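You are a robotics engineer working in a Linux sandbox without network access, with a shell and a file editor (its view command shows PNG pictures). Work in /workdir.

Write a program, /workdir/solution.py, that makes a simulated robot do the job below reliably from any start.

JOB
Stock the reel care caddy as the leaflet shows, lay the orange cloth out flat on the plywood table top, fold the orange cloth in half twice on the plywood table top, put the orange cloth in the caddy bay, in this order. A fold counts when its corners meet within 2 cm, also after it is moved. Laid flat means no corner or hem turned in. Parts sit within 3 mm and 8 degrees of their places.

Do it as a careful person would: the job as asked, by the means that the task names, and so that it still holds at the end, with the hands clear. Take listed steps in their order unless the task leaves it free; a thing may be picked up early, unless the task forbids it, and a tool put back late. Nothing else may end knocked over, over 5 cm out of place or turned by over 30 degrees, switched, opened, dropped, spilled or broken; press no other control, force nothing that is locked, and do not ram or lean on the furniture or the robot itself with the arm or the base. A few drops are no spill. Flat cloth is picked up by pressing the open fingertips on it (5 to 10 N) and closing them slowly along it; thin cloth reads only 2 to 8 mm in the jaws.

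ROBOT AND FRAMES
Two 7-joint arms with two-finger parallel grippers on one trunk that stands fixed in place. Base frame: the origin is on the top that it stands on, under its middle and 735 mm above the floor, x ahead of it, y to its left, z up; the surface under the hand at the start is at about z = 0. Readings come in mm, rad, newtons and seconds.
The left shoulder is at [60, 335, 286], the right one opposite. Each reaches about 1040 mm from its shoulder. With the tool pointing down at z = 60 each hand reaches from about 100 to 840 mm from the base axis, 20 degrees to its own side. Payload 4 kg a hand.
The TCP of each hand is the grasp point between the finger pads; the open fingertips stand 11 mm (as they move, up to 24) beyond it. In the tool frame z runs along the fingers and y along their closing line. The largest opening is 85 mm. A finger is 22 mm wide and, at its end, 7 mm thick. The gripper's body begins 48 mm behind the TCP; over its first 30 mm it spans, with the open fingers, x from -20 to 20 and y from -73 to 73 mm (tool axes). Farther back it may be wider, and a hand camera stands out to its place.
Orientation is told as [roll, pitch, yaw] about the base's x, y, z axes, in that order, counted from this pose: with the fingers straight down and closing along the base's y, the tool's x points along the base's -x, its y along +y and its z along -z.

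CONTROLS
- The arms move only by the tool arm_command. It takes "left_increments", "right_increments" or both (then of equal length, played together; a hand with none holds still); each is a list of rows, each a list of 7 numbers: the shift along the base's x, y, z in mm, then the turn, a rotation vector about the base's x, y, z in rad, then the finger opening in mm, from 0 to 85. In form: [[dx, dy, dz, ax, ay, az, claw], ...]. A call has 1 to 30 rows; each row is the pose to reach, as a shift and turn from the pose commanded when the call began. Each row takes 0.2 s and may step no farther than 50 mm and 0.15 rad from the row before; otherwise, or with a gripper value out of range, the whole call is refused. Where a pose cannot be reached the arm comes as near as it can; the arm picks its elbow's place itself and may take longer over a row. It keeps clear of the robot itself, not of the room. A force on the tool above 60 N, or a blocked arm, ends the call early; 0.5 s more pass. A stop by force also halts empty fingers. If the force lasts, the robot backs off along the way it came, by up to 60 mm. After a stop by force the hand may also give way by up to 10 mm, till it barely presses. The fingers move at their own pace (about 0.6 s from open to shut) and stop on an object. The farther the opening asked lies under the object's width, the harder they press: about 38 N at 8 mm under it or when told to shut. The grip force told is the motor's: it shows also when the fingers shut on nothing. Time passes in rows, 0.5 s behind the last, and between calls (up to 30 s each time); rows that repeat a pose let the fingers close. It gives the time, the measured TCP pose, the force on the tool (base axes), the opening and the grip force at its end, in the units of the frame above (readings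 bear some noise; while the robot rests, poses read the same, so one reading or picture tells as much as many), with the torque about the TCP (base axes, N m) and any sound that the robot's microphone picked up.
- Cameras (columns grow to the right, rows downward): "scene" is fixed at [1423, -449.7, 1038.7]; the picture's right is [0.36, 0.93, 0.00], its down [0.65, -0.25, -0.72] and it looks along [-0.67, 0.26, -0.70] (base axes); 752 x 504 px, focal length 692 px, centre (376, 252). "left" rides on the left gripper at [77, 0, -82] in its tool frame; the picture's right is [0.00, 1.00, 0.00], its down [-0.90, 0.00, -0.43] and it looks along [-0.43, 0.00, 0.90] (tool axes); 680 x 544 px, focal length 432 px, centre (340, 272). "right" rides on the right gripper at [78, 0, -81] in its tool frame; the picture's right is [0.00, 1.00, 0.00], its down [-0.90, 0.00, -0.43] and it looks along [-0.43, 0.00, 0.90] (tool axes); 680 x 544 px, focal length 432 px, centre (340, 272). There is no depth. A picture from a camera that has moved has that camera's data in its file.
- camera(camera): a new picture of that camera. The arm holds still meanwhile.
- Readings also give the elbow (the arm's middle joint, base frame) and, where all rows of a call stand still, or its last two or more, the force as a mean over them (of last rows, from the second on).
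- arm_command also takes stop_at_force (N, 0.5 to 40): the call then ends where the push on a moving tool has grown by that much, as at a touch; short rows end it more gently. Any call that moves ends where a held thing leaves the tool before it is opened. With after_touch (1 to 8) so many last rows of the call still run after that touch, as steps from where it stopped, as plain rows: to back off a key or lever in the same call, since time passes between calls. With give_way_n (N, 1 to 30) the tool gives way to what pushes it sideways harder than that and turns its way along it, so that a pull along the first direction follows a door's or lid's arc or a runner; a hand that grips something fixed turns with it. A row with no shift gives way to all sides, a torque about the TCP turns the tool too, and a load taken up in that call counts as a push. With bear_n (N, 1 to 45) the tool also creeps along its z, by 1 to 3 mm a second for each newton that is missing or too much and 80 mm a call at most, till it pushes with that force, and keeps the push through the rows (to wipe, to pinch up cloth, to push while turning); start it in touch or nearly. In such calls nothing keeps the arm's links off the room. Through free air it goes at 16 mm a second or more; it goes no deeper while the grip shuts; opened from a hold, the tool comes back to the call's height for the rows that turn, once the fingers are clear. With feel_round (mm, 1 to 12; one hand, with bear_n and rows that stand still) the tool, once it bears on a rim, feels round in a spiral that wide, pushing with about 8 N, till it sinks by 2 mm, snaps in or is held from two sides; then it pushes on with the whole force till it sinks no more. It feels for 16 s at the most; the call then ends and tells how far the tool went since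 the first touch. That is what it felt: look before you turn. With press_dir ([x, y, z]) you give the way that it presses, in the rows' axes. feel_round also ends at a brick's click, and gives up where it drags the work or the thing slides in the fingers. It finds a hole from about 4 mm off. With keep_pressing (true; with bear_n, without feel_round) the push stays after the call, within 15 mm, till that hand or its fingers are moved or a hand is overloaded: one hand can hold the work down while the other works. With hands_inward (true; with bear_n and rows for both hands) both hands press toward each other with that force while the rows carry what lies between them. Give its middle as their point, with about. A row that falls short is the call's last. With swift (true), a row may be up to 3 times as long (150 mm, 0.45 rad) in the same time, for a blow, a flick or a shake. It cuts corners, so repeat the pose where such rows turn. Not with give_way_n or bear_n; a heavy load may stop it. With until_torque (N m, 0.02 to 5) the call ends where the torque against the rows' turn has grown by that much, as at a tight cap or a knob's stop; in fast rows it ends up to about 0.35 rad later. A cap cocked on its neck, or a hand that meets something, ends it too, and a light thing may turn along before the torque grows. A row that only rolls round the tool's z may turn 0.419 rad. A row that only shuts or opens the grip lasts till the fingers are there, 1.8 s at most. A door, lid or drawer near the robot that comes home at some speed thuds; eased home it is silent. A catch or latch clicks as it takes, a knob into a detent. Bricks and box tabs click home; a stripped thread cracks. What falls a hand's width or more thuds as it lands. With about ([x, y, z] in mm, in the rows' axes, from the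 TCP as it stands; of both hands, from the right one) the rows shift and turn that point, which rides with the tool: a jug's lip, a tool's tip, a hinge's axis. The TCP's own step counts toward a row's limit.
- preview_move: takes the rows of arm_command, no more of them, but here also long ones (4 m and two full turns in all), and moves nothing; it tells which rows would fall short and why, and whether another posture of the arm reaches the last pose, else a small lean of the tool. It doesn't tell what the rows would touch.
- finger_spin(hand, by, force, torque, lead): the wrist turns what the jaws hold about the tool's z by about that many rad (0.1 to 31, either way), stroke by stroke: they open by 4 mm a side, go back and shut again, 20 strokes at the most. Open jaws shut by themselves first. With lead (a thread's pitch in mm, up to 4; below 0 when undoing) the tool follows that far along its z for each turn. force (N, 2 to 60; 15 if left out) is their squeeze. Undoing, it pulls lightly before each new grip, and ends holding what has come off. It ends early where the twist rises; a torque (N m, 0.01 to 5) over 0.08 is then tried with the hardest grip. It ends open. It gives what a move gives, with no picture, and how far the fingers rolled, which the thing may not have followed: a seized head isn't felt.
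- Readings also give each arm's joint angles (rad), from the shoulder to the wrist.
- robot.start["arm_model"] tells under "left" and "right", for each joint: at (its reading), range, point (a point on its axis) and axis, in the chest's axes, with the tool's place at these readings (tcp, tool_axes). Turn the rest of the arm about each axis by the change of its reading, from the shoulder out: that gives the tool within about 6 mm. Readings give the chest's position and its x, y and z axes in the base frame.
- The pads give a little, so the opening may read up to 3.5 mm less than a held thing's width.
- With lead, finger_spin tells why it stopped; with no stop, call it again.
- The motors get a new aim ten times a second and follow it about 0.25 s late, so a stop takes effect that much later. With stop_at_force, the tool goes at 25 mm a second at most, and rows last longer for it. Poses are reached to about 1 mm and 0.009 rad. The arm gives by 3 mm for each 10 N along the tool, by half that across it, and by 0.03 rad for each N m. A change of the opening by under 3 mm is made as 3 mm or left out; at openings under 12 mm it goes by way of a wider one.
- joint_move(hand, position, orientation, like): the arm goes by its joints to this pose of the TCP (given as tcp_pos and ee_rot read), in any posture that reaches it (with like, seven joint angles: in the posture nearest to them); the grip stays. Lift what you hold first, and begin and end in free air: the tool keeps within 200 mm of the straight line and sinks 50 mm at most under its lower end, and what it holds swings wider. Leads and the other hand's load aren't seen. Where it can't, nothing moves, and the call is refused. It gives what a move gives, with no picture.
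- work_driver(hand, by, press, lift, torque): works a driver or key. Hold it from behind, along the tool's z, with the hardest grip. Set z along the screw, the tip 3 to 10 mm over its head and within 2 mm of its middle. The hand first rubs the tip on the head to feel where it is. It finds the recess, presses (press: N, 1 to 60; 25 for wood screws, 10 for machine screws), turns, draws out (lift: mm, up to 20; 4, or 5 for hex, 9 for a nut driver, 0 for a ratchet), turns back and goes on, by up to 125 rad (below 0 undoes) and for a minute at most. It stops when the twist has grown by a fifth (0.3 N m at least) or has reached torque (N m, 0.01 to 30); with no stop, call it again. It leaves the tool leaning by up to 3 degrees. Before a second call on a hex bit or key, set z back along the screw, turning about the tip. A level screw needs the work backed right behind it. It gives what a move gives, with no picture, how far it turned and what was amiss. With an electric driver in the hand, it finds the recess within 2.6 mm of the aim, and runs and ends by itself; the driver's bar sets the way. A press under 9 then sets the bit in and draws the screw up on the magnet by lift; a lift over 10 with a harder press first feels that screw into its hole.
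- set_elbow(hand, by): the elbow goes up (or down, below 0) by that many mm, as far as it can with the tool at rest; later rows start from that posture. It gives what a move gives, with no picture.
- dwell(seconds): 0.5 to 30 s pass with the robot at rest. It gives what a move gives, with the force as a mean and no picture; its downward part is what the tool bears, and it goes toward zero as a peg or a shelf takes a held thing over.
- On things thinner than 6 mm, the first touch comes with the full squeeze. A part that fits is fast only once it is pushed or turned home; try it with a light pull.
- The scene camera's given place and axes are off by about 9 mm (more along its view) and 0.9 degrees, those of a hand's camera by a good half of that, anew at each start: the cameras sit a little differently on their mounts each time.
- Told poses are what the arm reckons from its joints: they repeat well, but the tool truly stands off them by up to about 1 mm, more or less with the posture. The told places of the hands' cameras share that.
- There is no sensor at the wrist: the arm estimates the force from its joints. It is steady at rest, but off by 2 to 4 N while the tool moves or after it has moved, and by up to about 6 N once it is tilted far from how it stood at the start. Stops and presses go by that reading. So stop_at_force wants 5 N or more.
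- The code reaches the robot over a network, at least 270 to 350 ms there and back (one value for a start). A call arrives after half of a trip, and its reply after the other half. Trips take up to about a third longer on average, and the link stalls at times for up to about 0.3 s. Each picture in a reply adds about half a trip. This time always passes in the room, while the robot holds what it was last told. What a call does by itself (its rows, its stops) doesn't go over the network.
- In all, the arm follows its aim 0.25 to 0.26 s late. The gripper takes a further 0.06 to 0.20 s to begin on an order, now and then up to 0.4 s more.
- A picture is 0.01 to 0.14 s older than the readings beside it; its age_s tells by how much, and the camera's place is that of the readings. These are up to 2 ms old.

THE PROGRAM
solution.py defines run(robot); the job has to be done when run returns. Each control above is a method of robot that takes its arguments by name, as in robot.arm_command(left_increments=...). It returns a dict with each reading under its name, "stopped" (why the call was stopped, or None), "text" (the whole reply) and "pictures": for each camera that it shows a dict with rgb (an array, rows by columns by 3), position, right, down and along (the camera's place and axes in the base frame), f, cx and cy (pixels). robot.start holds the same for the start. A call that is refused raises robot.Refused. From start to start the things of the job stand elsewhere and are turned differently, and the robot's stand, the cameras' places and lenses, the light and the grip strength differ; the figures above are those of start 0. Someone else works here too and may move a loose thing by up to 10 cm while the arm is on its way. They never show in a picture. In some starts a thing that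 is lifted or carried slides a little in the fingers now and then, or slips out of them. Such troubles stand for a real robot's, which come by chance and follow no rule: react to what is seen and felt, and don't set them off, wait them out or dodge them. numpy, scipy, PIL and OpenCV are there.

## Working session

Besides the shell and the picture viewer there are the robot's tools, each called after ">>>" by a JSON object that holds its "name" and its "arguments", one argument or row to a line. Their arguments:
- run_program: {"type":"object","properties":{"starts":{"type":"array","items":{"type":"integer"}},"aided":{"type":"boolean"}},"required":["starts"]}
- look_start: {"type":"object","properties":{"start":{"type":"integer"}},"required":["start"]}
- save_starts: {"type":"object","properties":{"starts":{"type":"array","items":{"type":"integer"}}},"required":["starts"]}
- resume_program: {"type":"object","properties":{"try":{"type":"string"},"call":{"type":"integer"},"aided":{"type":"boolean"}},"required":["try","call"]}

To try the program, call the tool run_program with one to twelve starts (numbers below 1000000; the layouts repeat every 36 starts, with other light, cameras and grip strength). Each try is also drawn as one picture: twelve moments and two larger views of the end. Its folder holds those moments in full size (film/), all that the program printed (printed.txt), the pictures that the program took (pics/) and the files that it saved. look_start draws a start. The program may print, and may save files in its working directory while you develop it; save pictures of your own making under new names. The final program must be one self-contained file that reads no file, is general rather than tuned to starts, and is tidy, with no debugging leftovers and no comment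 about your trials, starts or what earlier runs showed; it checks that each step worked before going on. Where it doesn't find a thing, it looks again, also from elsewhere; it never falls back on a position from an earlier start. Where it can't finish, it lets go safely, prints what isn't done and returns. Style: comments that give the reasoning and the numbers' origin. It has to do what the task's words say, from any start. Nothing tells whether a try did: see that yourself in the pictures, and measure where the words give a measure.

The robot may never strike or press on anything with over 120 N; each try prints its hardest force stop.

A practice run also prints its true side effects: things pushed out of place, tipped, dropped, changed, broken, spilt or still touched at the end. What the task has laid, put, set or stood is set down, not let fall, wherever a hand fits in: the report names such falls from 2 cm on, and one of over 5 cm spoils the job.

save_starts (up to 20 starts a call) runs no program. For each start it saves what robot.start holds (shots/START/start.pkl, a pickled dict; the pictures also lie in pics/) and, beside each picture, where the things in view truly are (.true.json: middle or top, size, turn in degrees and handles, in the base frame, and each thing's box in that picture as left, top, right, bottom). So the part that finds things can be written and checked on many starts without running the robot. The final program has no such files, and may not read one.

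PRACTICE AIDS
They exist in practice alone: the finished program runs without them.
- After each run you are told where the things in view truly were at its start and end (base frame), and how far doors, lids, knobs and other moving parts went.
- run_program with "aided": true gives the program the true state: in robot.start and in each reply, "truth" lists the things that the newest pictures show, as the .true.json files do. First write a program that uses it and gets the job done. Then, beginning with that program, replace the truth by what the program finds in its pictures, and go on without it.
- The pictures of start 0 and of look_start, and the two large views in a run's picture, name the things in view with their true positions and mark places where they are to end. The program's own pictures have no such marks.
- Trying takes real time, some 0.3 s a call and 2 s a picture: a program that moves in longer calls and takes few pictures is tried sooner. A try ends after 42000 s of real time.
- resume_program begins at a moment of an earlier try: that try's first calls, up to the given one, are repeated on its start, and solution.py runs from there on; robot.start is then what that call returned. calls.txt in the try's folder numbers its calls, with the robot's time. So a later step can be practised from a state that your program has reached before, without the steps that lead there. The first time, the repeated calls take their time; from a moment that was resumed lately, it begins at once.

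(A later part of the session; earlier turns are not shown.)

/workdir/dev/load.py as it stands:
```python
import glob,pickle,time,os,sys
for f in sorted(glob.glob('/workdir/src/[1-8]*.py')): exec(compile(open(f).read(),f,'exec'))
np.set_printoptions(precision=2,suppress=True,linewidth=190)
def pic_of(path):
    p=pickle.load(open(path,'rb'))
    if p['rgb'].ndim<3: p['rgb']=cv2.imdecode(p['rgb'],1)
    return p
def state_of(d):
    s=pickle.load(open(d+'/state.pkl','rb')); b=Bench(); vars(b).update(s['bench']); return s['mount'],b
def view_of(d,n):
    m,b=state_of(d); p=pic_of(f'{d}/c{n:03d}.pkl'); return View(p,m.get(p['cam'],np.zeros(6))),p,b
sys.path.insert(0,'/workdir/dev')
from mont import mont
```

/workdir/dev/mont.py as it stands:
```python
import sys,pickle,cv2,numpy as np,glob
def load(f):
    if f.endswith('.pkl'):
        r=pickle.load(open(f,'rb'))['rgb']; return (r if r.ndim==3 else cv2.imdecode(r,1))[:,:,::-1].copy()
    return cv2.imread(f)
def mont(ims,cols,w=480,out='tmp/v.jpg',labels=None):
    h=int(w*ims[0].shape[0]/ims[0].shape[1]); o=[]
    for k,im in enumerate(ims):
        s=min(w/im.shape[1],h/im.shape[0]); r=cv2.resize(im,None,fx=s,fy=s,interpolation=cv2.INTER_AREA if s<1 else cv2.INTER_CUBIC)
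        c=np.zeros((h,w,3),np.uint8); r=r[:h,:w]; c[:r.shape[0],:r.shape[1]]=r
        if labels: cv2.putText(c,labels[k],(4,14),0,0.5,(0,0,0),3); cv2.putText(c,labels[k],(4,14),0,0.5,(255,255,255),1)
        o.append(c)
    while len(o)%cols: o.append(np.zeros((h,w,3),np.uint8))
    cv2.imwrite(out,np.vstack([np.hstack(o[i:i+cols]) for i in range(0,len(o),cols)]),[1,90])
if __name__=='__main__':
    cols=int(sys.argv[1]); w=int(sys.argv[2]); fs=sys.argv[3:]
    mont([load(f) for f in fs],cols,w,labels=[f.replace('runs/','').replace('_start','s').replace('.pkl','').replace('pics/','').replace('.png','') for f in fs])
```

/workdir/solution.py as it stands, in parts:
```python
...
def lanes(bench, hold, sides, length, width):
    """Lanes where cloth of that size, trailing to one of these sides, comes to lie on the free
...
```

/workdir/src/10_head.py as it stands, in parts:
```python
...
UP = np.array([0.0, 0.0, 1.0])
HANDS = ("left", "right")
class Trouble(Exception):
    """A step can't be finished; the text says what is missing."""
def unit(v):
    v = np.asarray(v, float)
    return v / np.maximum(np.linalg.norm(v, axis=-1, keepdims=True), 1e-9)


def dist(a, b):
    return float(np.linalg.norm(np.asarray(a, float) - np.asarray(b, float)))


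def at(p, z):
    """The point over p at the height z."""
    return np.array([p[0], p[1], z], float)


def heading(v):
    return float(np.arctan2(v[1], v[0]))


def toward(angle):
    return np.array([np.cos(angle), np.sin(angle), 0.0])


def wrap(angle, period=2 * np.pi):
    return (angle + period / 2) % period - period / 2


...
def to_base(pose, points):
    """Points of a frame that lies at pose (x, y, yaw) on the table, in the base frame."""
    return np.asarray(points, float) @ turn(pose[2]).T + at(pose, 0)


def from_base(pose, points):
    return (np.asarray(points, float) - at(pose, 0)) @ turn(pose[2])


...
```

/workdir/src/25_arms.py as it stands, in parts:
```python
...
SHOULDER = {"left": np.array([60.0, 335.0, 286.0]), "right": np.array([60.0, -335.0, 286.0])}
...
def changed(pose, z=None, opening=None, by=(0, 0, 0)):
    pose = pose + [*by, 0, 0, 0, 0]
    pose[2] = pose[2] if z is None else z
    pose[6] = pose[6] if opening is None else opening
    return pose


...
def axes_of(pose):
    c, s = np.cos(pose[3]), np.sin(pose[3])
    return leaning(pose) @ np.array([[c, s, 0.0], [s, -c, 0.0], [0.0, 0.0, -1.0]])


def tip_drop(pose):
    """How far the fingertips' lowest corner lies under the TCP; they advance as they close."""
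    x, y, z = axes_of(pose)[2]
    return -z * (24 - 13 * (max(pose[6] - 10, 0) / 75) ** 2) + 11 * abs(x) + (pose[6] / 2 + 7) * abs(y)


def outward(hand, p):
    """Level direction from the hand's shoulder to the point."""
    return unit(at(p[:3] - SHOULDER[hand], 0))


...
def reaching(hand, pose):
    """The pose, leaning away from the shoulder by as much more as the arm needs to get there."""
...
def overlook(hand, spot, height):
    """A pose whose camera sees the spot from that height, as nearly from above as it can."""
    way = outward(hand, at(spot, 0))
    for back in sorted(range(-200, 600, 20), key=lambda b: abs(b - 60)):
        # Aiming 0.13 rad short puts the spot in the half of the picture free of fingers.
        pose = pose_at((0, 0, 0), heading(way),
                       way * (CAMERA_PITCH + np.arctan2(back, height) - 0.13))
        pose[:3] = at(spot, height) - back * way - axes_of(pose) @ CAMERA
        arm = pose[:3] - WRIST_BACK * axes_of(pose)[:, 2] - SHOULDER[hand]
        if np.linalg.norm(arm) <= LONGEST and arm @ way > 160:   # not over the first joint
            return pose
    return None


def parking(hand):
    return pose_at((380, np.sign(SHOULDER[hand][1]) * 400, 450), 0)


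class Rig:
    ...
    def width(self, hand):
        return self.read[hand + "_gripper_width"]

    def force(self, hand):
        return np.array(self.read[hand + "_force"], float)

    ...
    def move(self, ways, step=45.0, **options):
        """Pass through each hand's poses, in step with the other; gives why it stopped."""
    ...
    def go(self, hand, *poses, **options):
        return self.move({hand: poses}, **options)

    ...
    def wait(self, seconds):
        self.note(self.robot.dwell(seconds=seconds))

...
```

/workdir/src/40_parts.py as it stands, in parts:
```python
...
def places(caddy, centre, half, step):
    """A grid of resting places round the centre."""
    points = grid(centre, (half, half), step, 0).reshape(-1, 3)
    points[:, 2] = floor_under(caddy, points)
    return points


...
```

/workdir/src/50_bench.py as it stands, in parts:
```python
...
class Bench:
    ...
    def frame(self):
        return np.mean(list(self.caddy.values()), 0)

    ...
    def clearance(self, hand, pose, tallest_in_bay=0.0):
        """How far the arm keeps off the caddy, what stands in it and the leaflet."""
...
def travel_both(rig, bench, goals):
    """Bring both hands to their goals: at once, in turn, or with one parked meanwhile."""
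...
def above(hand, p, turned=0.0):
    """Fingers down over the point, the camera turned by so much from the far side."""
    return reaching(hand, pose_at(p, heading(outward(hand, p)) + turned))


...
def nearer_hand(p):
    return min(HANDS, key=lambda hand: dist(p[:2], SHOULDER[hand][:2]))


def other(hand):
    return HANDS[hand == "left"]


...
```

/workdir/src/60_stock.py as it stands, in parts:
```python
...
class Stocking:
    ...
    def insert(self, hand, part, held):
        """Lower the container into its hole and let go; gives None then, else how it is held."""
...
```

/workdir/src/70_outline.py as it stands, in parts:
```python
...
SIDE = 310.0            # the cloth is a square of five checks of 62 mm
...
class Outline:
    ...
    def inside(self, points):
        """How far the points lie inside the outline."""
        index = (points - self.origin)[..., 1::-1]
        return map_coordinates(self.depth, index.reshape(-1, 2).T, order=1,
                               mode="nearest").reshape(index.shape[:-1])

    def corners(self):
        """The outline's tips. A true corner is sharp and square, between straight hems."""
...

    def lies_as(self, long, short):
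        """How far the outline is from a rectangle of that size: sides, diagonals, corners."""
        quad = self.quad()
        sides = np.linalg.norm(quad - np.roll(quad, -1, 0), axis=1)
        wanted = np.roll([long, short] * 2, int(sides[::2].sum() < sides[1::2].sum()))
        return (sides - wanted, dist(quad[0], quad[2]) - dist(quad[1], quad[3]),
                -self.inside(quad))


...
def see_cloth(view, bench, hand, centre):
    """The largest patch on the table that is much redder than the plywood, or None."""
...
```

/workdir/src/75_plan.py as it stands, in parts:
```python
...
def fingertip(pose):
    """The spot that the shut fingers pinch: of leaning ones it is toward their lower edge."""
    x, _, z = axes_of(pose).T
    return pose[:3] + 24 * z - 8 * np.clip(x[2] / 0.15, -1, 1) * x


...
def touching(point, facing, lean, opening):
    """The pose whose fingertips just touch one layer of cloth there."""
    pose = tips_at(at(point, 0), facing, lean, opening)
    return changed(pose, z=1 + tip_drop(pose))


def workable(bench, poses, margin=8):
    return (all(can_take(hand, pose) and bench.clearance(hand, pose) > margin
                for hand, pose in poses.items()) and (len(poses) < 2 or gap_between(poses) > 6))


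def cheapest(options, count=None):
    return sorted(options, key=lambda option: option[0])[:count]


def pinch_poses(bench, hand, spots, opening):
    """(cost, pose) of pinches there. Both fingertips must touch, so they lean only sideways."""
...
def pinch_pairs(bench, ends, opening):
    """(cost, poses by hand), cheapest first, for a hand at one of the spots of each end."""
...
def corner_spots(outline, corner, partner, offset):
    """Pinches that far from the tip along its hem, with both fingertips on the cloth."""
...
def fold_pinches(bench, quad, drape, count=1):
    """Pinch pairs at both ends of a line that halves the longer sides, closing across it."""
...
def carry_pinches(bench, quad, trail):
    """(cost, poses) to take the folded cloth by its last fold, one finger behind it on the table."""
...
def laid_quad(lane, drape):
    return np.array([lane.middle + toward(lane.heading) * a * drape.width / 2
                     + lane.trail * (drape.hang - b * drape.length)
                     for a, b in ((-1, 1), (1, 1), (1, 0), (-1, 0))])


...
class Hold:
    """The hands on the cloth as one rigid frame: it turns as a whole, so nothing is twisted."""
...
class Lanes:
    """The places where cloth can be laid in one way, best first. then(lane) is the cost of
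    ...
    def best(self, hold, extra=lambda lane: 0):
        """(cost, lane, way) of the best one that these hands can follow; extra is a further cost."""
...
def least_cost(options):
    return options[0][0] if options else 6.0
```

```bash
cd /workdir; python3 - <<'EOF'
p='/workdir/src/70_outline.py'; s=open(p).read()
s=s.replace('''    def lies_as(self, long, short):''','''    def square(self, front):
        """The corners that the cloth would have if all of it lay flat; None if it is far from
        that. If it is too short, the hem toward front is taken to be the one turned in."""
        quad = self.quad()
        quad = np.roll(quad, -np.argmax((quad + np.roll(quad, -1, 0)) @ front), 0)
        for near, far in ((0, 3), (1, 2)):
            if SIDE - 60 < dist(quad[near], quad[far]) < SIDE - 16:
                quad[near] = quad[far] + unit(quad[near] - quad[far]) * (SIDE - 4)
        sides = np.linalg.norm(quad - np.roll(quad, -1, 0), axis=1)
        askew = abs(dist(quad[0], quad[2]) - dist(quad[1], quad[3]))
        return quad if np.abs(sides - SIDE).max() < 16 and askew < 45 else None

    def lack_at(self, point):
        """From the outline out to the point; nothing if the cloth covers it."""
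        nearest = self.border[np.linalg.norm(self.border - point, axis=1).argmin()]
        return (point - nearest) * (self.inside(point) < 0)

    def lies_as(self, long, short):''')
open(p,'w').write(s)
p='/workdir/src/25_arms.py'; s=open(p).read()
s=s.replace('key=lambda b: abs(b - 60)','key=lambda b: abs(b - height / 10)')
open(p,'w').write(s)
EOF
cat > src/80_cloth.py <<'EOF'
# ------------------------------------------------------------------ handling the cloth

V = dict(offset=45, flip=0, wipe=True, first=40.0, carry_wipe=False)


class Folding:
    """Spreads the cloth, folds it twice and lays it in the bay."""

    def __init__(self, rig, bench):
        self.rig, self.bench = rig, bench
        self.spot, self.lane = None, None    # where the cloth was last seen or laid
        self.chance = np.random.default_rng(0)
        self.lanes = {
            SPREAD: Lanes(bench, SPREAD, lambda lane: least_cost(
                fold_pinches(bench, laid_quad(lane, SPREAD), FIRST_FOLD))),
            FIRST_FOLD: Lanes(bench, FIRST_FOLD, lambda lane: least_cost(
                fold_pinches(bench, laid_quad(lane, FIRST_FOLD), SECOND_FOLD))),
            SECOND_FOLD: Lanes(bench, SECOND_FOLD, lambda lane: least_cost(
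                carry_pinches(bench, laid_quad(lane, SECOND_FOLD), lane.trail)))}

    def alone(self, hand, goal):
        """One hand goes to the goal, the other out of its way."""
        return travel_both(self.rig, self.bench, {hand: goal, other(hand): parking(other(hand))})

    def look_at(self, spot, height):
        hand = nearer_hand(spot)
        for height in range(height, 601, 40):
            pose = overlook(hand, spot, height)
            if pose is not None and self.bench.clearance(hand, pose) > 15 and self.alone(hand, pose):
                return see_cloth(self.rig.look(hand), self.bench, hand, spot)
        return None

    def look(self, height=520):
        """Look down on the cloth till a picture shows all of it; search the table if need be."""
        spots = [to_base(self.bench.frame(), (u, v, 0)) for u, v in
                 ((380, 0), (380, -250), (380, 250), (0, -250), (-380, 0))]
        spots = [self.spot] * (self.spot is not None) + spots
        for _ in range(9):
            outline = self.look_at(spots.pop(0), height) if spots else None
            if outline is not None:
                self.spot = outline.centre
                if outline.whole:
                    return outline
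                spots.insert(0, outline.centre)
            height = 600
        raise Trouble("the cloth wasn't found")

    def holding(self, hand):
        return self.rig.opening[hand] == 0 and self.rig.width(hand) > 1.1

    def bear(self, changes, force, steps):
        """Press the fingertips on the table while each hand goes to its (opening, shift)."""
        ways = {}
        for hand, (opening, shift) in changes.items():
            here = self.rig.pose(hand)
            ways[hand] = [here] * 7    # the push takes over a second to build up
            for share in np.minimum(np.arange(1, steps + 3) / steps, 1):
                pose = changed(here, opening=here[6] + (opening - here[6]) * share, by=shift * share)
                ways[hand].append(changed(pose, by=UP * (tip_drop(pose) - tip_drop(here))))
        self.rig.move(ways, bear_n=force, press_dir=[0, 0, -1])

    def sideways(self, poses, share):
        """For each hand that share of its opening, along its jaws and toward the other hand."""
        middle = np.mean([pose[:3] for pose in poses.values()], 0)
        jaws = {hand: at(axes_of(pose)[:, 1], 0) for hand, pose in poses.items()}
        return {hand: jaws[hand] * (jaws[hand] @ unit(at(middle - pose[:3], 0))) * share
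                for hand, pose in poses.items()}

    def pinch(self, poses):
        """Press the open fingertips on the cloth and close them slowly; gives the hold or None."""
        rig = self.rig
        hover = {hand: reaching(hand, changed(pose, by=70 * UP)) for hand, pose in poses.items()}
        if not travel_both(rig, self.bench, {hand: hover.get(hand, parking(hand)) for hand in HANDS}):
            return None
        for up, step in ((22, 45), (5, 8)):
            rig.move({hand: [changed(pose, by=up * UP)] for hand, pose in poses.items()}, step)
        # The cloth between two hands can't stretch: the inner fingertips stay where they are.
        opening = max(pose[6] for pose in poses.values())
        shifts = self.sideways(poses, opening / 2)
        self.bear({hand: (0, shifts[hand]) for hand in poses}, 8, int(opening / 8))
        hold = Hold({hand: rig.pose(hand) for hand in poses})
        rig.move({hand: [changed(rig.pose(hand), by=12 * UP)] for hand in poses})
        if all(map(self.holding, poses)):
            return hold
        self.smooth_out(poses, opening)
        return None

    def withdraw(self, hands, opening, away=np.zeros(3)):
        rig = self.rig
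        rig.move({hand: [changed(rig.pose(hand), opening=opening)] * 2
                  + [reaching(hand, changed(rig.pose(hand), opening=opening, by=by))
                     for by in (away + 15 * UP, away + 100 * UP)] for hand in hands}, 25)

    def smooth_out(self, hands, opening):
        """Undo the pinches: the fingertips press on the cloth as they open, and pull it flat."""
        rig = self.rig
        rig.move({hand: [changed(rig.pose(hand), z=tip_drop(rig.pose(hand)) + 4)] for hand in hands}, 8)
        shifts = self.sideways({hand: rig.pose(hand) for hand in hands}, -opening / 2)
        self.bear({hand: (opening, shifts[hand]) for hand in hands}, 5, 6)
        self.withdraw(hands, opening)

    def carry(self, hold, places, step=22.0, **options):
        """Move the hold through these (middle, heading) places."""
        stations = [hold.poses(*place) for place in places]
        for _ in range(3):   # a hand that loses the cloth stops the call
            if not self.rig.move({hand: [poses[hand] for poses in stations] for hand in hold.hands},
                                 step, **options) or options:
                break
            here = self.rig.pose(hold.hands[0])
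            nearest = np.argmin([dist(poses[hold.hands[0]][:3], here[:3]) for poses in stations])
            stations = stations[min(nearest + 1, len(stations) - 1):]
        hold.middle, hold.heading = places[-1]

    def stretch(self, hold):
        """Move the hands apart till the cloth between them is taut."""
        rig, along, widest = self.rig, toward(hold.heading), 1.3 * SIDE
        left, right = hold.hands
        for _ in range(8):
            hold.span = widest
            self.carry(hold, [(hold.middle, hold.heading)], stop_at_force=6)
            hold.span = dist(*(fingertip(rig.pose(hand)) for hand in hold.hands))
            pull = (rig.force(left) - rig.force(right)) @ along / 2
            if pull > 2.5 or hold.span > widest - 5 or not all(map(self.holding, hold.hands)):
                break
        hold.span -= 4 + 2 * max(pull, 0)   # the arms give by about 1 mm a newton each
        print("NOTE stretch", round(hold.span), round(pull, 1))

    def lay(self, hold, way, lane, drape):
        """Follow the way that Hold.way_to gave, or its end; its last five places are the lane."""
        self.carry(hold, way[:-4])
        self.rig.wait(0.5)   # till it hangs still
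        self.carry(hold, way[-4:], step=18)
        self.spot, self.lane = laid_quad(lane, drape).mean(0), lane

    def spread_plans(self, outline, flip):
        """Ways to hang the cloth from two tips, best first: neighbouring true corners are best.
        flip is the merit of laying it with its other face up."""
        pairs = []
        for a, b in itertools.combinations(outline.corners(), 2):
            apart = dist(a.point, b.point) / SIDE
            merit = a.score + b.score + min(apart, 1) - 8 * max(apart - 1.03, 0)
            pairs += [(self.chance.normal(0, 0.05) - merit, a, b)] * (apart > 0.45)
        plans = []
        for flaw, a, b in cheapest(pairs):
            if plans and flaw + 0.15 > least_cost(cheapest(plans)):
                break
            # A pinch close to a true corner would leave it creased.
            offset = V["offset"] if dist(a.point, b.point) > 0.85 * SIDE else 25
            ends = [corner_spots(outline, a, b.point, offset), corner_spots(outline, b, a.point, offset)]
            for cost, poses in itertools.islice(pinch_pairs(self.bench, ends, SPREAD.opening), 2):
                hold = Hold(poses)
                across = toward(hold.heading + np.pi / 2)
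                body = np.clip((outline.centre - hold.middle) @ across / 80, -1, 1)
                hold.span, hold.leans = max(hold.span, 220), [0, 0]

                def turns_over(lane):
                    return -body * (lane.trail @ toward(lane.heading + np.pi / 2))

                extra, lane, way = self.lanes[SPREAD].best(
                    hold, lambda lane: abs(flip) - flip * turns_over(lane))
                if lane:
                    plans.append((flaw + 0.1 * (cost + 0.5 * extra), poses, lane, way, turns_over(lane)))
        return cheapest(plans)

    def spread(self, outline, flip):
        plans = self.spread_plans(outline, flip)
        if not plans:
            return self.drag(outline)
        _, poses, lane, way, turned_over = plans[0]
        print("NOTE spread", round(_, 2), [(fingertip(q)[:2].round(), round(np.degrees(wrap(q[3] - Hold(poses).heading - np.pi / 2, np.pi)))) for q in poses.values()], lane, "over %.1f" % turned_over)
        hold = self.pinch(poses)
        if hold is None:
            return
        easiest = min(range(2, len(way) - 4), key=lambda k: max(
            dist(way[k][0], shoulder) for shoulder in SHOULDER.values()))
        self.carry(hold, way[:easiest + 1])
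        if all(map(self.holding, HANDS)):
            self.stretch(hold)
        hold.leans = [0, 0]
        self.lay(hold, way[easiest:], lane, SPREAD)
        if turned_over > 0.3:
            self.withdraw(HANDS, 16, -30 * lane.trail)   # brushes the held hem forward
        else:
            self.smooth_out(HANDS, SPREAD.opening + 8)

    def drag(self, outline):
        """With one hand, hang the cloth from a tip and lay it where both arms reach it."""
        options = [(cost - 3 * corner.score, hand, pose) for corner in outline.corners() for hand in HANDS
                   for cost, pose in pinch_poses(self.bench, hand, corner_spots(
                       outline, corner, outline.centre, 15), SPREAD.opening)[:2]]
        for _, hand, pose in cheapest(options, 8):
            _, lane, way = self.lanes[SPREAD].best(Hold({hand: pose}))
            if lane:
                print("NOTE drag", hand, pose, lane)
                hold = self.pinch({hand: pose})
                if hold:
                    self.lay(hold, way, lane, SPREAD)
                    self.withdraw([hand], SPREAD.opening)
                return
        raise Trouble("the cloth lies where no hand can pinch it")

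    def sweep(self, point, lack):
        """Brush what is turned over there outward with the shut fingertips, and press it flat."""
        rig, out, options = self.rig, unit(lack), []
        ends = [point - lack * 2 - out * 30, point - out * 9]
        for hand, turned, far, tilt in itertools.product(HANDS, (0, -1, 1), np.arange(0, 1, 0.1), (0, 0.3)):
            lean = outward(hand, point) * far + out * tilt
            poses = [touching(p, heading(outward(hand, point)) + turned, lean, 0) for p in ends]
            if all(workable(self.bench, {hand: changed(pose, by=UP * up)}, 2)
                   for pose in poses for up in (0, 40)):
                options.append((far + tilt + 0.1 * abs(turned), hand, poses))
        for _, hand, (first, last) in cheapest(options, 1):
            if self.alone(hand, changed(first, by=40 * UP)):
                rig.go(hand, changed(first, by=6 * UP), changed(last, by=4 * UP), step=12)
                self.bear({hand: (0, out * 4)}, 5, 1)
                rig.go(hand, changed(rig.pose(hand), by=40 * UP))

    def tidy(self, outline):
        """Turn out the corners and hems of cloth that is nearly flat; gives its outline once it
        lies flat, else None."""
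        front, doubtful = -self.lane.trail if self.lane else UP, None
        # A crease springs back to 55 degrees when ironed, which leaves a corner 8 mm short.
        for allowed in (7, 12, 12):
            square = outline.square(front)
            if square is None:
                return None
            faults = [(point, outline.lack_at(point)) for a, b in zip(square, np.roll(square, 1, 0))
                      for point in np.linspace(a, b, 5)[1:-1]]
            faults = [fault for fault in faults if np.linalg.norm(fault[1]) > 12]
            # Seen aslant a raised corner seems to lie flat, so look at each from straight above.
            for corner in square:
                if doubtful is None or any(dist(corner, point) < 100 for point, _ in doubtful):
                    lack = (self.look_at(corner, 220) or outline).lack_at(corner)
                    print("NOTE corner", corner[:2].round(), "lack %.0f overview %.0f" % (np.linalg.norm(lack), np.linalg.norm(outline.lack_at(corner))))
                    faults += [(corner, lack)] * int(np.linalg.norm(lack) > allowed)
            if not faults:
                return outline
            if doubtful and (allowed == 12 and sum(np.linalg.norm(lack) for _, lack in faults)
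                             > sum(np.linalg.norm(lack) for _, lack in doubtful) - 8):
                return None
            for fault in faults:
                print("NOTE sweep", fault[0][:2].round(), fault[1][:2].round())
                self.sweep(*fault)
            outline, doubtful = self.look(), faults
        return None

    def fold(self, outline, drape):
        """Lift the cloth by the line that halves it, so that it hangs double, and lay it down."""
        plans = []
        for cost, poses in fold_pinches(self.bench, outline.quad(), drape, 3):
            extra, lane, way = self.lanes[drape].best(Hold(poses))
            plans += [(cost + extra, poses, lane, way)] * bool(lane)
        for cost, poses, lane, way in cheapest(plans, 1):
            print("NOTE fold", round(cost, 2), [q.round(2).tolist() for q in poses.values()], lane)
            if drape == FIRST_FOLD and V["first"] != drape.opening:
                poses = {h: touching(fingertip(q), q[3], q[4:6], V["first"]) for h, q in poses.items()}
            hold = self.pinch(poses)
            if hold:
                self.lay(hold, way, lane, drape)
                self.withdraw(HANDS, drape.opening / 2, -12 * lane.trail)
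                return True
        return False
EOF
cat > dev/t21.py <<'EOF'
exec(open('/workdir/dev/load.py').read())
class R: pass
for s in map(int, sys.argv[1:]):
    m, b = state_of(f'runs/009_start{s}'); t = time.time(); F = Folding(None, b); print('start', s, 'setup %.1f' % (time.time() - t), [len(l.all) for l in F.lanes.values()])
    loc = lambda p: from_base(b.frame(), p)[..., :2].round().astype(int).tolist()
    L = F.lanes[SPREAD]; t = time.time()
    rank = sorted((c + L.then(k), c, k) for k, (c, l) in enumerate(L.all[:60])); print(' then %.1f' % (time.time() - t))
    for tot, c, k in rank[:12:4]:
        lane = L.all[k][1]; print(' spread %.1f %.1f' % (tot, c), loc(lane.middle), 'trail', round(np.degrees(heading(lane.trail) - b.frame()[2])))
        quad = laid_quad(lane, SPREAD)
        for drape in (FIRST_FOLD, SECOND_FOLD):
            t = time.time(); plans = []
            for cost, poses in fold_pinches(b, quad, drape, 3):
                extra, l2, way = F.lanes[drape].best(Hold(poses)); plans += [(cost + extra, cost, poses, l2, way)] * bool(l2)
            if not plans: print('    none', len(fold_pinches(b, quad, drape, 3))); break
            tot, cost, poses, l2, way = cheapest(plans)[0]
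            print('    fold %.1f %.1f' % (tot, cost), [loc(fingertip(q)) for q in poses.values()], 'leans', [round(np.linalg.norm(q[4:6]), 2) for q in poses.values()], '->', loc(l2.middle), 'trail', round(np.degrees(heading(l2.trail) - b.frame()[2])), 'z', round(way[3][0][2]), 'endlean', [round(np.linalg.norm(q[4:6]), 2) for q in Hold(poses).poses(*way[-1]).values()], 'startlean', [round(np.linalg.norm(q[4:6]), 2) for q in Hold(poses).poses(*way[-5]).values()], '%.1fs' % (time.time() - t))
            quad = laid_quad(l2, drape)
EOF
python3 dev/t21.py 0 24 1 31
```

```text
start 0 setup 0.3 [215, 240, 240]
 then 0.6
 spread 5.0 4.7 [165, -28] trail 0
    fold 2.6 0.3 [[305, 105], [305, -161]] leans [np.float64(0.24), np.float64(0.0)] -> [-55, -188] trail -90 z 166 endlean [np.float64(0.0), np.float64(0.0)] startlean [np.float64(0.35), np.float64(0.0)] 1.6s
    fold 1.9 0.9 [[-55, -194], [-55, -302]] leans [np.float64(0.49), np.float64(0.12)] -> [-115, -308] trail 90 z 148 endlean [np.float64(0.49), np.float64(0.12)] startlean [np.float64(0.49), np.float64(0.12)] 0.0s
 spread 5.3 5.1 [305, -168] trail 90
    fold 2.6 0.3 [[305, 105], [305, -161]] leans [np.float64(0.24), np.float64(0.0)] -> [-55, -188] trail -90 z 166 endlean [np.float64(0.0), np.float64(0.0)] startlean [np.float64(0.35), np.float64(0.0)] 1.0s
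    fold 1.9 0.9 [[-55, -194], [-55, -302]] leans [np.float64(0.49), np.float64(0.12)] -> [-115, -308] trail 90 z 148 endlean [np.float64(0.49), np.float64(0.12)] startlean [np.float64(0.49), np.float64(0.12)] 0.0s
 spread 5.7 5.3 [305, 132] trail -90
    fold 2.6 0.4 [[305, 125], [305, -141]] leans [np.float64(0.24), np.float64(0.12)] -> [-55, -188] trail -90 z 166 endlean [np.float64(0.0), np.float64(0.0)] startlean [np.float64(0.35), np.float64(0.0)] 0.4s
    fold 1.9 0.9 [[-55, -194], [-55, -302]] leans [np.float64(0.49), np.float64(0.12)] -> [-115, -308] trail 90 z 148 endlean [np.float64(0.49), np.float64(0.12)] startlean [np.float64(0.49), np.float64(0.12)] 0.0s
start 24 setup 0.3 [240, 240, 240]
 then 0.8
 spread 2.9 2.8 [195, -27] trail 0
    fold 2.4 0.1 [[335, 106], [335, -160]] leans [np.float64(0.0), np.float64(0.0)] -> [195, -147] trail -15 z 166 endlean [np.float64(0.0), np.float64(0.0)] startlean [np.float64(0.7), np.float64(0.15)] 2.2s
    fold 1.5 0.8 [[202, -149], [306, -177]] leans [np.float64(0.49), np.float64(0.12)] -> [35, -227] trail -90 z 148 endlean [np.float64(0.49), np.float64(0.12)] startlean [np.float64(0.7), np.float64(0.12)] 0.0s
 spread 3.2 3.1 [175, -27] trail 0
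    fold 2.4 0.1 [[315, 106], [315, -160]] leans [np.float64(0.0), np.float64(0.0)] -> [195, -147] trail -15 z 166 endlean [np.float64(0.0), np.float64(0.0)] startlean [np.float64(0.7), np.float64(0.15)] 1.6s
    fold 1.5 0.8 [[202, -149], [306, -177]] leans [np.float64(0.49), np.float64(0.12)] -> [35, -227] trail -90 z 148 endlean [np.float64(0.49), np.float64(0.12)] startlean [np.float64(0.7), np.float64(0.12)] 0.0s
 spread 3.2 3.1 [175, -47] trail 0
    fold 2.3 0.1 [[315, 86], [315, -180]] leans [np.float64(0.0), np.float64(0.0)] -> [-5, -327] trail 90 z 166 endlean [np.float64(0.0), np.float64(0.0)] startlean [np.float64(0.0), np.float64(0.0)] 2.3s
    fold 1.6 0.8 [[-5, -212], [-5, -320]] leans [np.float64(0.49), np.float64(0.12)] -> [15, -267] trail 0 z 148 endlean [np.float64(0.49), np.float64(0.12)] startlean [np.float64(0.52), np.float64(0.12)] 0.0s
start 1 setup 0.3 [210, 240, 240]
 then 0.9
 spread 1.5 1.4 [342, 105] trail -90
    fold 2.8 0.1 [[209, -34], [475, -35]] leans [np.float64(0.12), np.float64(0.0)] -> [285, -36] trail 30 z 166 endlean [np.float64(0.05), np.float64(0.0)] startlean [np.float64(0.75), np.float64(0.0)] 1.7s
    fold 1.9 0.8 [[291, -33], [385, 21]] leans [np.float64(0.49), np.float64(0.12)] -> [271, 63] trail -75 z 148 endlean [np.float64(0.49), np.float64(0.12)] startlean [np.float64(0.53), np.float64(0.12)] 0.0s
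 spread 1.7 1.7 [342, 134] trail -90
    fold 2.8 0.0 [[209, -6], [475, -6]] leans [np.float64(0.0), np.float64(0.0)] -> [285, -36] trail 30 z 166 endlean [np.float64(0.05), np.float64(0.0)] startlean [np.float64(0.75), np.float64(0.0)] 1.1s
    fold 1.9 0.8 [[291, -33], [385, 21]] leans [np.float64(0.49), np.float64(0.12)] -> [271, 63] trail -75 z 148 endlean [np.float64(0.49), np.float64(0.12)] startlean [np.float64(0.53), np.float64(0.12)] 0.0s
 spread 1.9 1.9 [342, -64] trail 75
    fold 2.8 0.1 [[250, 105], [507, 37]] leans [np.float64(0.12), np.float64(0.0)] -> [285, -36] trail 30 z 166 endlean [np.float64(0.05), np.float64(0.0)] startlean [np.float64(0.75), np.float64(0.0)] 1.1s
    fold 1.9 0.8 [[291, -33], [385, 21]] leans [np.float64(0.49), np.float64(0.12)] -> [271, 63] trail -75 z 148 endlean [np.float64(0.49), np.float64(0.12)] startlean [np.float64(0.53), np.float64(0.12)] 0.0s
start 31 setup 0.3 [240, 240, 240]
 then 0.8
 spread 2.6 2.4 [350, 207] trail -90
    fold 3.7 0.2 [[217, 67], [483, 67]] leans [np.float64(0.24), np.float64(0.0)] -> [222, 51] trail 15 z 166 endlean [np.float64(0.1), np.float64(0.0)] startlean [np.float64(0.9), np.float64(0.0)] 1.7s
    fold 2.2 0.8 [[229, 53], [333, 81]] leans [np.float64(0.37), np.float64(0.37)] -> [251, 193] trail -75 z 148 endlean [np.float64(0.37), np.float64(0.37)] startlean [np.float64(0.54), np.float64(0.37)] 0.0s
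 spread 2.7 2.6 [336, 164] trail -90
    fold 3.7 0.2 [[202, 24], [468, 24]] leans [np.float64(0.24), np.float64(0.0)] -> [222, 51] trail 15 z 166 endlean [np.float64(0.1), np.float64(0.0)] startlean [np.float64(0.9), np.float64(0.0)] 1.1s
    fold 2.2 0.8 [[229, 53], [333, 81]] leans [np.float64(0.37), np.float64(0.37)] -> [251, 193] trail -75 z 148 endlean [np.float64(0.37), np.float64(0.37)] startlean [np.float64(0.54), np.float64(0.37)] 0.0s
 spread 3.1 2.7 [350, 150] trail -90
    fold 3.9 0.4 [[217, 10], [483, 10]] leans [np.float64(0.37), np.float64(0.0)] -> [222, 51] trail 15 z 166 endlean [np.float64(0.1), np.float64(0.0)] startlean [np.float64(0.9), np.float64(0.0)] 1.1s
    fold 2.2 0.8 [[229, 53], [333, 81]] leans [np.float64(0.37), np.float64(0.37)] -> [251, 193] trail -75 z 148 endlean [np.float64(0.37), np.float64(0.37)] startlean [np.float64(0.54), np.float64(0.37)] 0.0s
```

```bash
cd /workdir && ls && ls src dev && wc -l src/* && cat dev/build.sh && cat src/10_head.py src/20_view.py src/25_arms.py
```

```text
dev
pics
runs
shots
solution.py
src
start0
tmp
dev:
build.sh
crop.py
e1.py
e2.py
e3.py
e4.py
flats.py
hook.py
lab.py
lays.py
lg.sh
lib0.py
load.py
looks.py
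m1.py
mont.py
res.sh
t1.py
t10.py
t11.py
t12.py
t13.py
t14.py
t15.py
t16.py
t17.py
t2.py
t20.py
t21.py
t3.py
t4.py
t5.py
t6.py
t7.py
t8.py
t9.py
vis1.py
x1.py
x2.py
x3.py

src:
10_head.py
20_view.py
25_arms.py
30_caddy.py
40_parts.py
50_bench.py
60_stock.py
70_outline.py
75_plan.py
80_cloth.py
90_run.py
   71 src/10_head.py
   52 src/20_view.py
  169 src/25_arms.py
  136 src/30_caddy.py
  260 src/40_parts.py
  248 src/50_bench.py
  346 src/60_stock.py
  124 src/70_outline.py
  210 src/75_plan.py
  262 src/80_cloth.py
    6 src/90_run.py
 1884 total
#!/bin/bash
# build.sh [dev experiment file]: without 'final', the dev harness is appended
cd /workdir
if [ "$1" == final ]; then cat src/*.py > solution.py; else cat src/*.py dev/hook.py $@ > solution.py; fi
python3 -c "import solution" && rm -rf __pycache__ && wc -l solution.py
"""Stock the reel care caddy, spread the orange cloth, fold it twice and lay it in the bay.

Lengths are in mm and angles in rad unless a name says degrees. Caddy coordinates are
(u, v, z): from the caddy's middle, u along the rack toward its smallest hole, v toward
the rack and the leaflet behind it, z up from the table.
"""
import functools
import itertools
from collections import namedtuple

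import cv2
import numpy as np
from scipy.ndimage import (binary_fill_holes, distance_transform_edt, gaussian_filter1d,
                           map_coordinates, maximum_filter1d)
from scipy.optimize import least_squares, minimize
from scipy.spatial.transform import Rotation as Rot

UP = np.array([0.0, 0.0, 1.0])
HANDS = ("left", "right")


class Trouble(Exception):
    """A step can't be finished; the text says what is missing."""


def unit(v):
    v = np.asarray(v, float)
    return v / np.maximum(np.linalg.norm(v, axis=-1, keepdims=True), 1e-9)


def dist(a, b):
    return float(np.linalg.norm(np.asarray(a, float) - np.asarray(b, float)))


def at(p, z):
    """The point over p at the height z."""
    return np.array([p[0], p[1], z], float)


def heading(v):
    return float(np.arctan2(v[1], v[0]))


def toward(angle):
    return np.array([np.cos(angle), np.sin(angle), 0.0])


def wrap(angle, period=2 * np.pi):
    return (angle + period / 2) % period - period / 2


def turn(angle):
    c, s = np.cos(angle), np.sin(angle)
    return np.array([[c, -s, 0.0], [s, c, 0.0], [0.0, 0.0, 1.0]])


def to_base(pose, points):
    """Points of a frame that lies at pose (x, y, yaw) on the table, in the base frame."""
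    return np.asarray(points, float) @ turn(pose[2]).T + at(pose, 0)


def from_base(pose, points):
    return (np.asarray(points, float) - at(pose, 0)) @ turn(pose[2])


def grid(centre, half, step, z):
    """Level grid of points: rows run along y, columns along x."""
    x, y = np.meshgrid(*(np.arange(-h, h + step / 2, step) for h in half))
    return np.stack([x + centre[0], y + centre[1], np.full(x.shape, float(z))], -1)


# ---------------------------------------------------------------------------- pictures

class View:
    """One picture of a hand camera. mount (shift, turn) corrects the camera's told place."""

    def __init__(self, picture, mount):
        self.rgb, self.f = picture["rgb"], picture["f"]
        self.middle = np.array([picture["cx"], picture["cy"]]) - 0.5
        axes = np.column_stack([picture[k] for k in ("right", "down", "along")])
        self.told = np.array(picture["position"], float), Rot.from_matrix(axes).as_matrix()
        self.place(mount)
        # In logarithms, light and colour cast are offsets and drop out of differences.
        self.log = np.log(cv2.GaussianBlur(self.rgb.astype(np.float32), (0, 0), 0.8) + 6)
        self.grey = self.log.mean(2)
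        self.slopes = [cv2.Sobel(self.log, cv2.CV_32F, *order) / 8 for order in ((1, 0), (0, 1))]

    def place(self, mount):
        p, R = self.told
        self.p, self.R = p + R @ mount[:3], R @ Rot.from_rotvec(mount[3:]).as_matrix()
        return self

    def project(self, points):
        q = (np.asarray(points, float) - self.p) @ self.R
        return self.middle + self.f * q[..., :2] / np.maximum(q[..., 2:], 1e-3)

    def on_level(self, pixels, z):
        """Where the rays through these pixels meet the level z."""
        flat = (np.asarray(pixels, float) - self.middle) / self.f
        ray = np.concatenate([flat, np.ones(flat.shape[:-1] + (1,))], -1) @ self.R.T
        return self.p + ray * (z - self.p[2]) / ray[..., 2:]

    def sees(self, pixels):
        """False outside the picture and behind the wide-open fingers and the palm."""
        u, v = pixels[..., 0], pixels[..., 1]
        height, width = self.grey.shape
        side, low = np.abs(u - self.middle[0]) / self.f, (v - self.middle[1]) / self.f
        fingers = (low > 0.07) & (side > 0.24) & (side < 0.43 + low) | (low > 0.58)
        return (u > 3) & (u < width - 4) & (v > 3) & (v < height - 4) & ~fingers

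    def sample(self, image, pixels):
        flat = pixels.reshape(-1, 2).astype(np.float32)
        rows = np.resize(flat, (len(flat) // 1000 + 1, 1000, 2))   # remap wants a table
        out = cv2.remap(image, rows, None, cv2.INTER_LINEAR, borderMode=cv2.BORDER_REPLICATE)
        out = out.reshape((-1,) + image.shape[2:])[:len(flat)]
        return out.reshape(pixels.shape[:-1] + image.shape[2:])

    def tones(self, reference):
        """Red over green, green over blue and brightness, each against a reference colour."""
        r, g, b = cv2.split(self.log - reference.astype(np.float32))
        return cv2.merge([r - g, g - b, (r + g + b) / 3])


# ---------------------------------------------------------------------------- the arms

# A pose is [x, y, z, facing, lean x, lean y, opening]: facing is the heading of the tool's
# x (the camera's side), lean the way and the angle that the fingers point off plumb.
SHOULDER = {"left": np.array([60.0, 335.0, 286.0]), "right": np.array([60.0, -335.0, 286.0])}
WRIST_BACK = 310.0      # from the TCP back to the wrist's centre, by the arm model
LONGEST = 712.0         # shoulder to wrist; the straight arm has 735 and is singular there
SHORTEST = 290.0        # the elbow's limit allows 243
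CAMERA, CAMERA_PITCH = np.array([77.5, 0.0, -81.5]), 0.445
WIDE = 85.0
DOWN_AXES = np.diag([-1.0, 1.0, -1.0])   # the tool's axes at roll = pitch = yaw = 0


def pose_at(p, facing, lean=(0, 0), opening=WIDE):
    return np.array([p[0], p[1], p[2], facing, lean[0], lean[1], opening], float)


def changed(pose, z=None, opening=None, by=(0, 0, 0)):
    pose = pose + [*by, 0, 0, 0, 0]
    pose[2] = pose[2] if z is None else z
    pose[6] = pose[6] if opening is None else opening
    return pose


def leaning(pose):
    return cv2.Rodrigues(np.array([pose[5], -pose[4], 0.0]))[0]


def axes_of(pose):
    c, s = np.cos(pose[3]), np.sin(pose[3])
    return leaning(pose) @ np.array([[c, s, 0.0], [s, -c, 0.0], [0.0, 0.0, -1.0]])


def tip_drop(pose):
    """How far the fingertips' lowest corner lies under the TCP; they advance as they close."""
    x, y, z = axes_of(pose)[2]
    return -z * (24 - 13 * (max(pose[6] - 10, 0) / 75) ** 2) + 11 * abs(x) + (pose[6] / 2 + 7) * abs(y)


def outward(hand, p):
    """Level direction from the hand's shoulder to the point."""
    return unit(at(p[:3] - SHOULDER[hand], 0))


def least_lean(hand, p, way):
    """The least lean toward way that keeps the wrist in reach (cosine rule); inf if none does."""
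    d = p[:3] - SHOULDER[hand]
    need = (d @ d + WRIST_BACK ** 2 - LONGEST ** 2) / (2 * WRIST_BACK)
    most = np.hypot(d @ way, d[2])
    if need > most:
        return np.inf
    return max(0.0, np.arcsin(max(need / most, -1.0)) - np.arctan2(-d[2], d @ way))


def reaching(hand, pose):
    """The pose, leaning away from the shoulder by as much more as the arm needs to get there."""
    way = outward(hand, pose)
    for extra in np.arange(0, 1.3, 0.02):
        tried = pose + [0, 0, 0, 0, *(extra * way[:2]), 0]
        if dist(pose[:3] - WRIST_BACK * axes_of(tried)[:, 2], SHOULDER[hand]) <= LONGEST + 0.5:
            break
    return tried


def unwound(hand, poses):
    """The poses with their facings counted from the far side: the last joint has its stop where
    the camera faces the shoulder, so the hand must never turn past there."""
    poses = np.array(poses)
    out = np.array([heading(outward(hand, pose)) for pose in poses])
    poses[:, 3] = out + wrap(poses[:, 3] - out)
    return poses


def overlook(hand, spot, height):
    """A pose whose camera sees the spot from that height, as nearly from above as it can."""
    way = outward(hand, at(spot, 0))
    for back in sorted(range(-200, 600, 20), key=lambda b: abs(b - height / 10)):
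        # Aiming 0.13 rad short puts the spot in the half of the picture free of fingers.
        pose = pose_at((0, 0, 0), heading(way),
                       way * (CAMERA_PITCH + np.arctan2(back, height) - 0.13))
        pose[:3] = at(spot, height) - back * way - axes_of(pose) @ CAMERA
        arm = pose[:3] - WRIST_BACK * axes_of(pose)[:, 2] - SHOULDER[hand]
        if np.linalg.norm(arm) <= LONGEST and arm @ way > 160:   # not over the first joint
            return pose
    return None


def parking(hand):
    return pose_at((380, np.sign(SHOULDER[hand][1]) * 400, 450), 0)


class Rig:
    """Both arms and their cameras, moved by absolute poses."""

    def __init__(self, robot):
        self.robot, self.read = robot, robot.start
        self.opening = dict.fromkeys(HANDS, WIDE)
        self.mount = {hand: np.zeros(6) for hand in HANDS}

    def width(self, hand):
        return self.read[hand + "_gripper_width"]

    def force(self, hand):
        return np.array(self.read[hand + "_force"], float)

    def pose(self, hand):
        R = Rot.from_euler("xyz", self.read[hand + "_ee_rot"]).as_matrix() @ DOWN_AXES
        lean = unit(R[:2, 2]) * np.arccos(np.clip(-R[2, 2], -1, 1))
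        pose = pose_at(self.read[hand + "_tcp_pos"], 0, lean, self.opening[hand])
        pose[3] = heading(leaning(pose).T @ R[:, 0])
        return pose

    def note(self, reply):
        self.read = {**self.read, **reply}
        return reply["stopped"]

    def move(self, ways, step=45.0, **options):
        """Pass through each hand's poses, in step with the other; gives why it stopped."""
        # One more row at the end lets the arm come to rest before it is read.
        knots = {hand: unwound(hand, [self.pose(hand), *way, way[-1]]) for hand, way in ways.items()}
        counts = 1
        for knot in knots.values():
            change = np.diff(knot, axis=0)
            angle = np.abs(change[:, 3]) + np.linalg.norm(change[:, 4:6], axis=1)
            shift = np.linalg.norm(change[:, :3], axis=1)
            counts = np.maximum(counts, np.ceil(np.maximum(shift / step, angle / 0.13)))
        rows = {hand: [changed(a + (b - a) * (k + 1) / n, opening=b[6])
                       for a, b, n in zip(knot, knot[1:], counts) for k in range(int(n))]
                for hand, knot in knots.items()}
        for first in range(0, int(counts.sum()), 30):
            call = {}
            for hand, poses in rows.items():
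                now, poses = self.pose(hand), poses[first:first + 30]
                call[hand + "_increments"] = [
                    [*(pose[:3] - now[:3]).tolist(),
                     *Rot.from_matrix(axes_of(pose) @ axes_of(now).T).as_rotvec().tolist(),
                     float(pose[6])] for pose in poses]
                self.opening[hand] = poses[-1][6]
            stopped = self.note(self.robot.arm_command(**call, **options))
            if stopped:
                return stopped
        return None

    def go(self, hand, *poses, **options):
        return self.move({hand: poses}, **options)

    def feel_down(self, hand, pose, force):
        """Go to the pose till something is touched; True if it was reached."""
        # The force is reckoned from the joints and jumps at times: a real touch stops it twice.
        return not (self.go(hand, pose, stop_at_force=force)
                    and (self.force(hand)[2] > 5 or self.go(hand, pose, stop_at_force=force)))

    def unwind(self, hand):
        """Park by the joints, with the elbow up and the wrist in the middle of its range."""
        pose = parking(hand)
        angles = Rot.from_matrix(axes_of(pose) @ DOWN_AXES).as_euler("xyz")
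        self.note(self.robot.joint_move(hand=hand, position=pose[:3].tolist(),
                                        orientation=angles.tolist(),
                                        like=[0, 0.3, 0, 1.3, 0, 1.4, 0]))

    def wait(self, seconds):
        self.note(self.robot.dwell(seconds=seconds))

    def look(self, hand):
        reply = self.robot.camera(camera=hand)
        self.note(reply)
        return View(reply["pictures"][hand], self.mount[hand])
```

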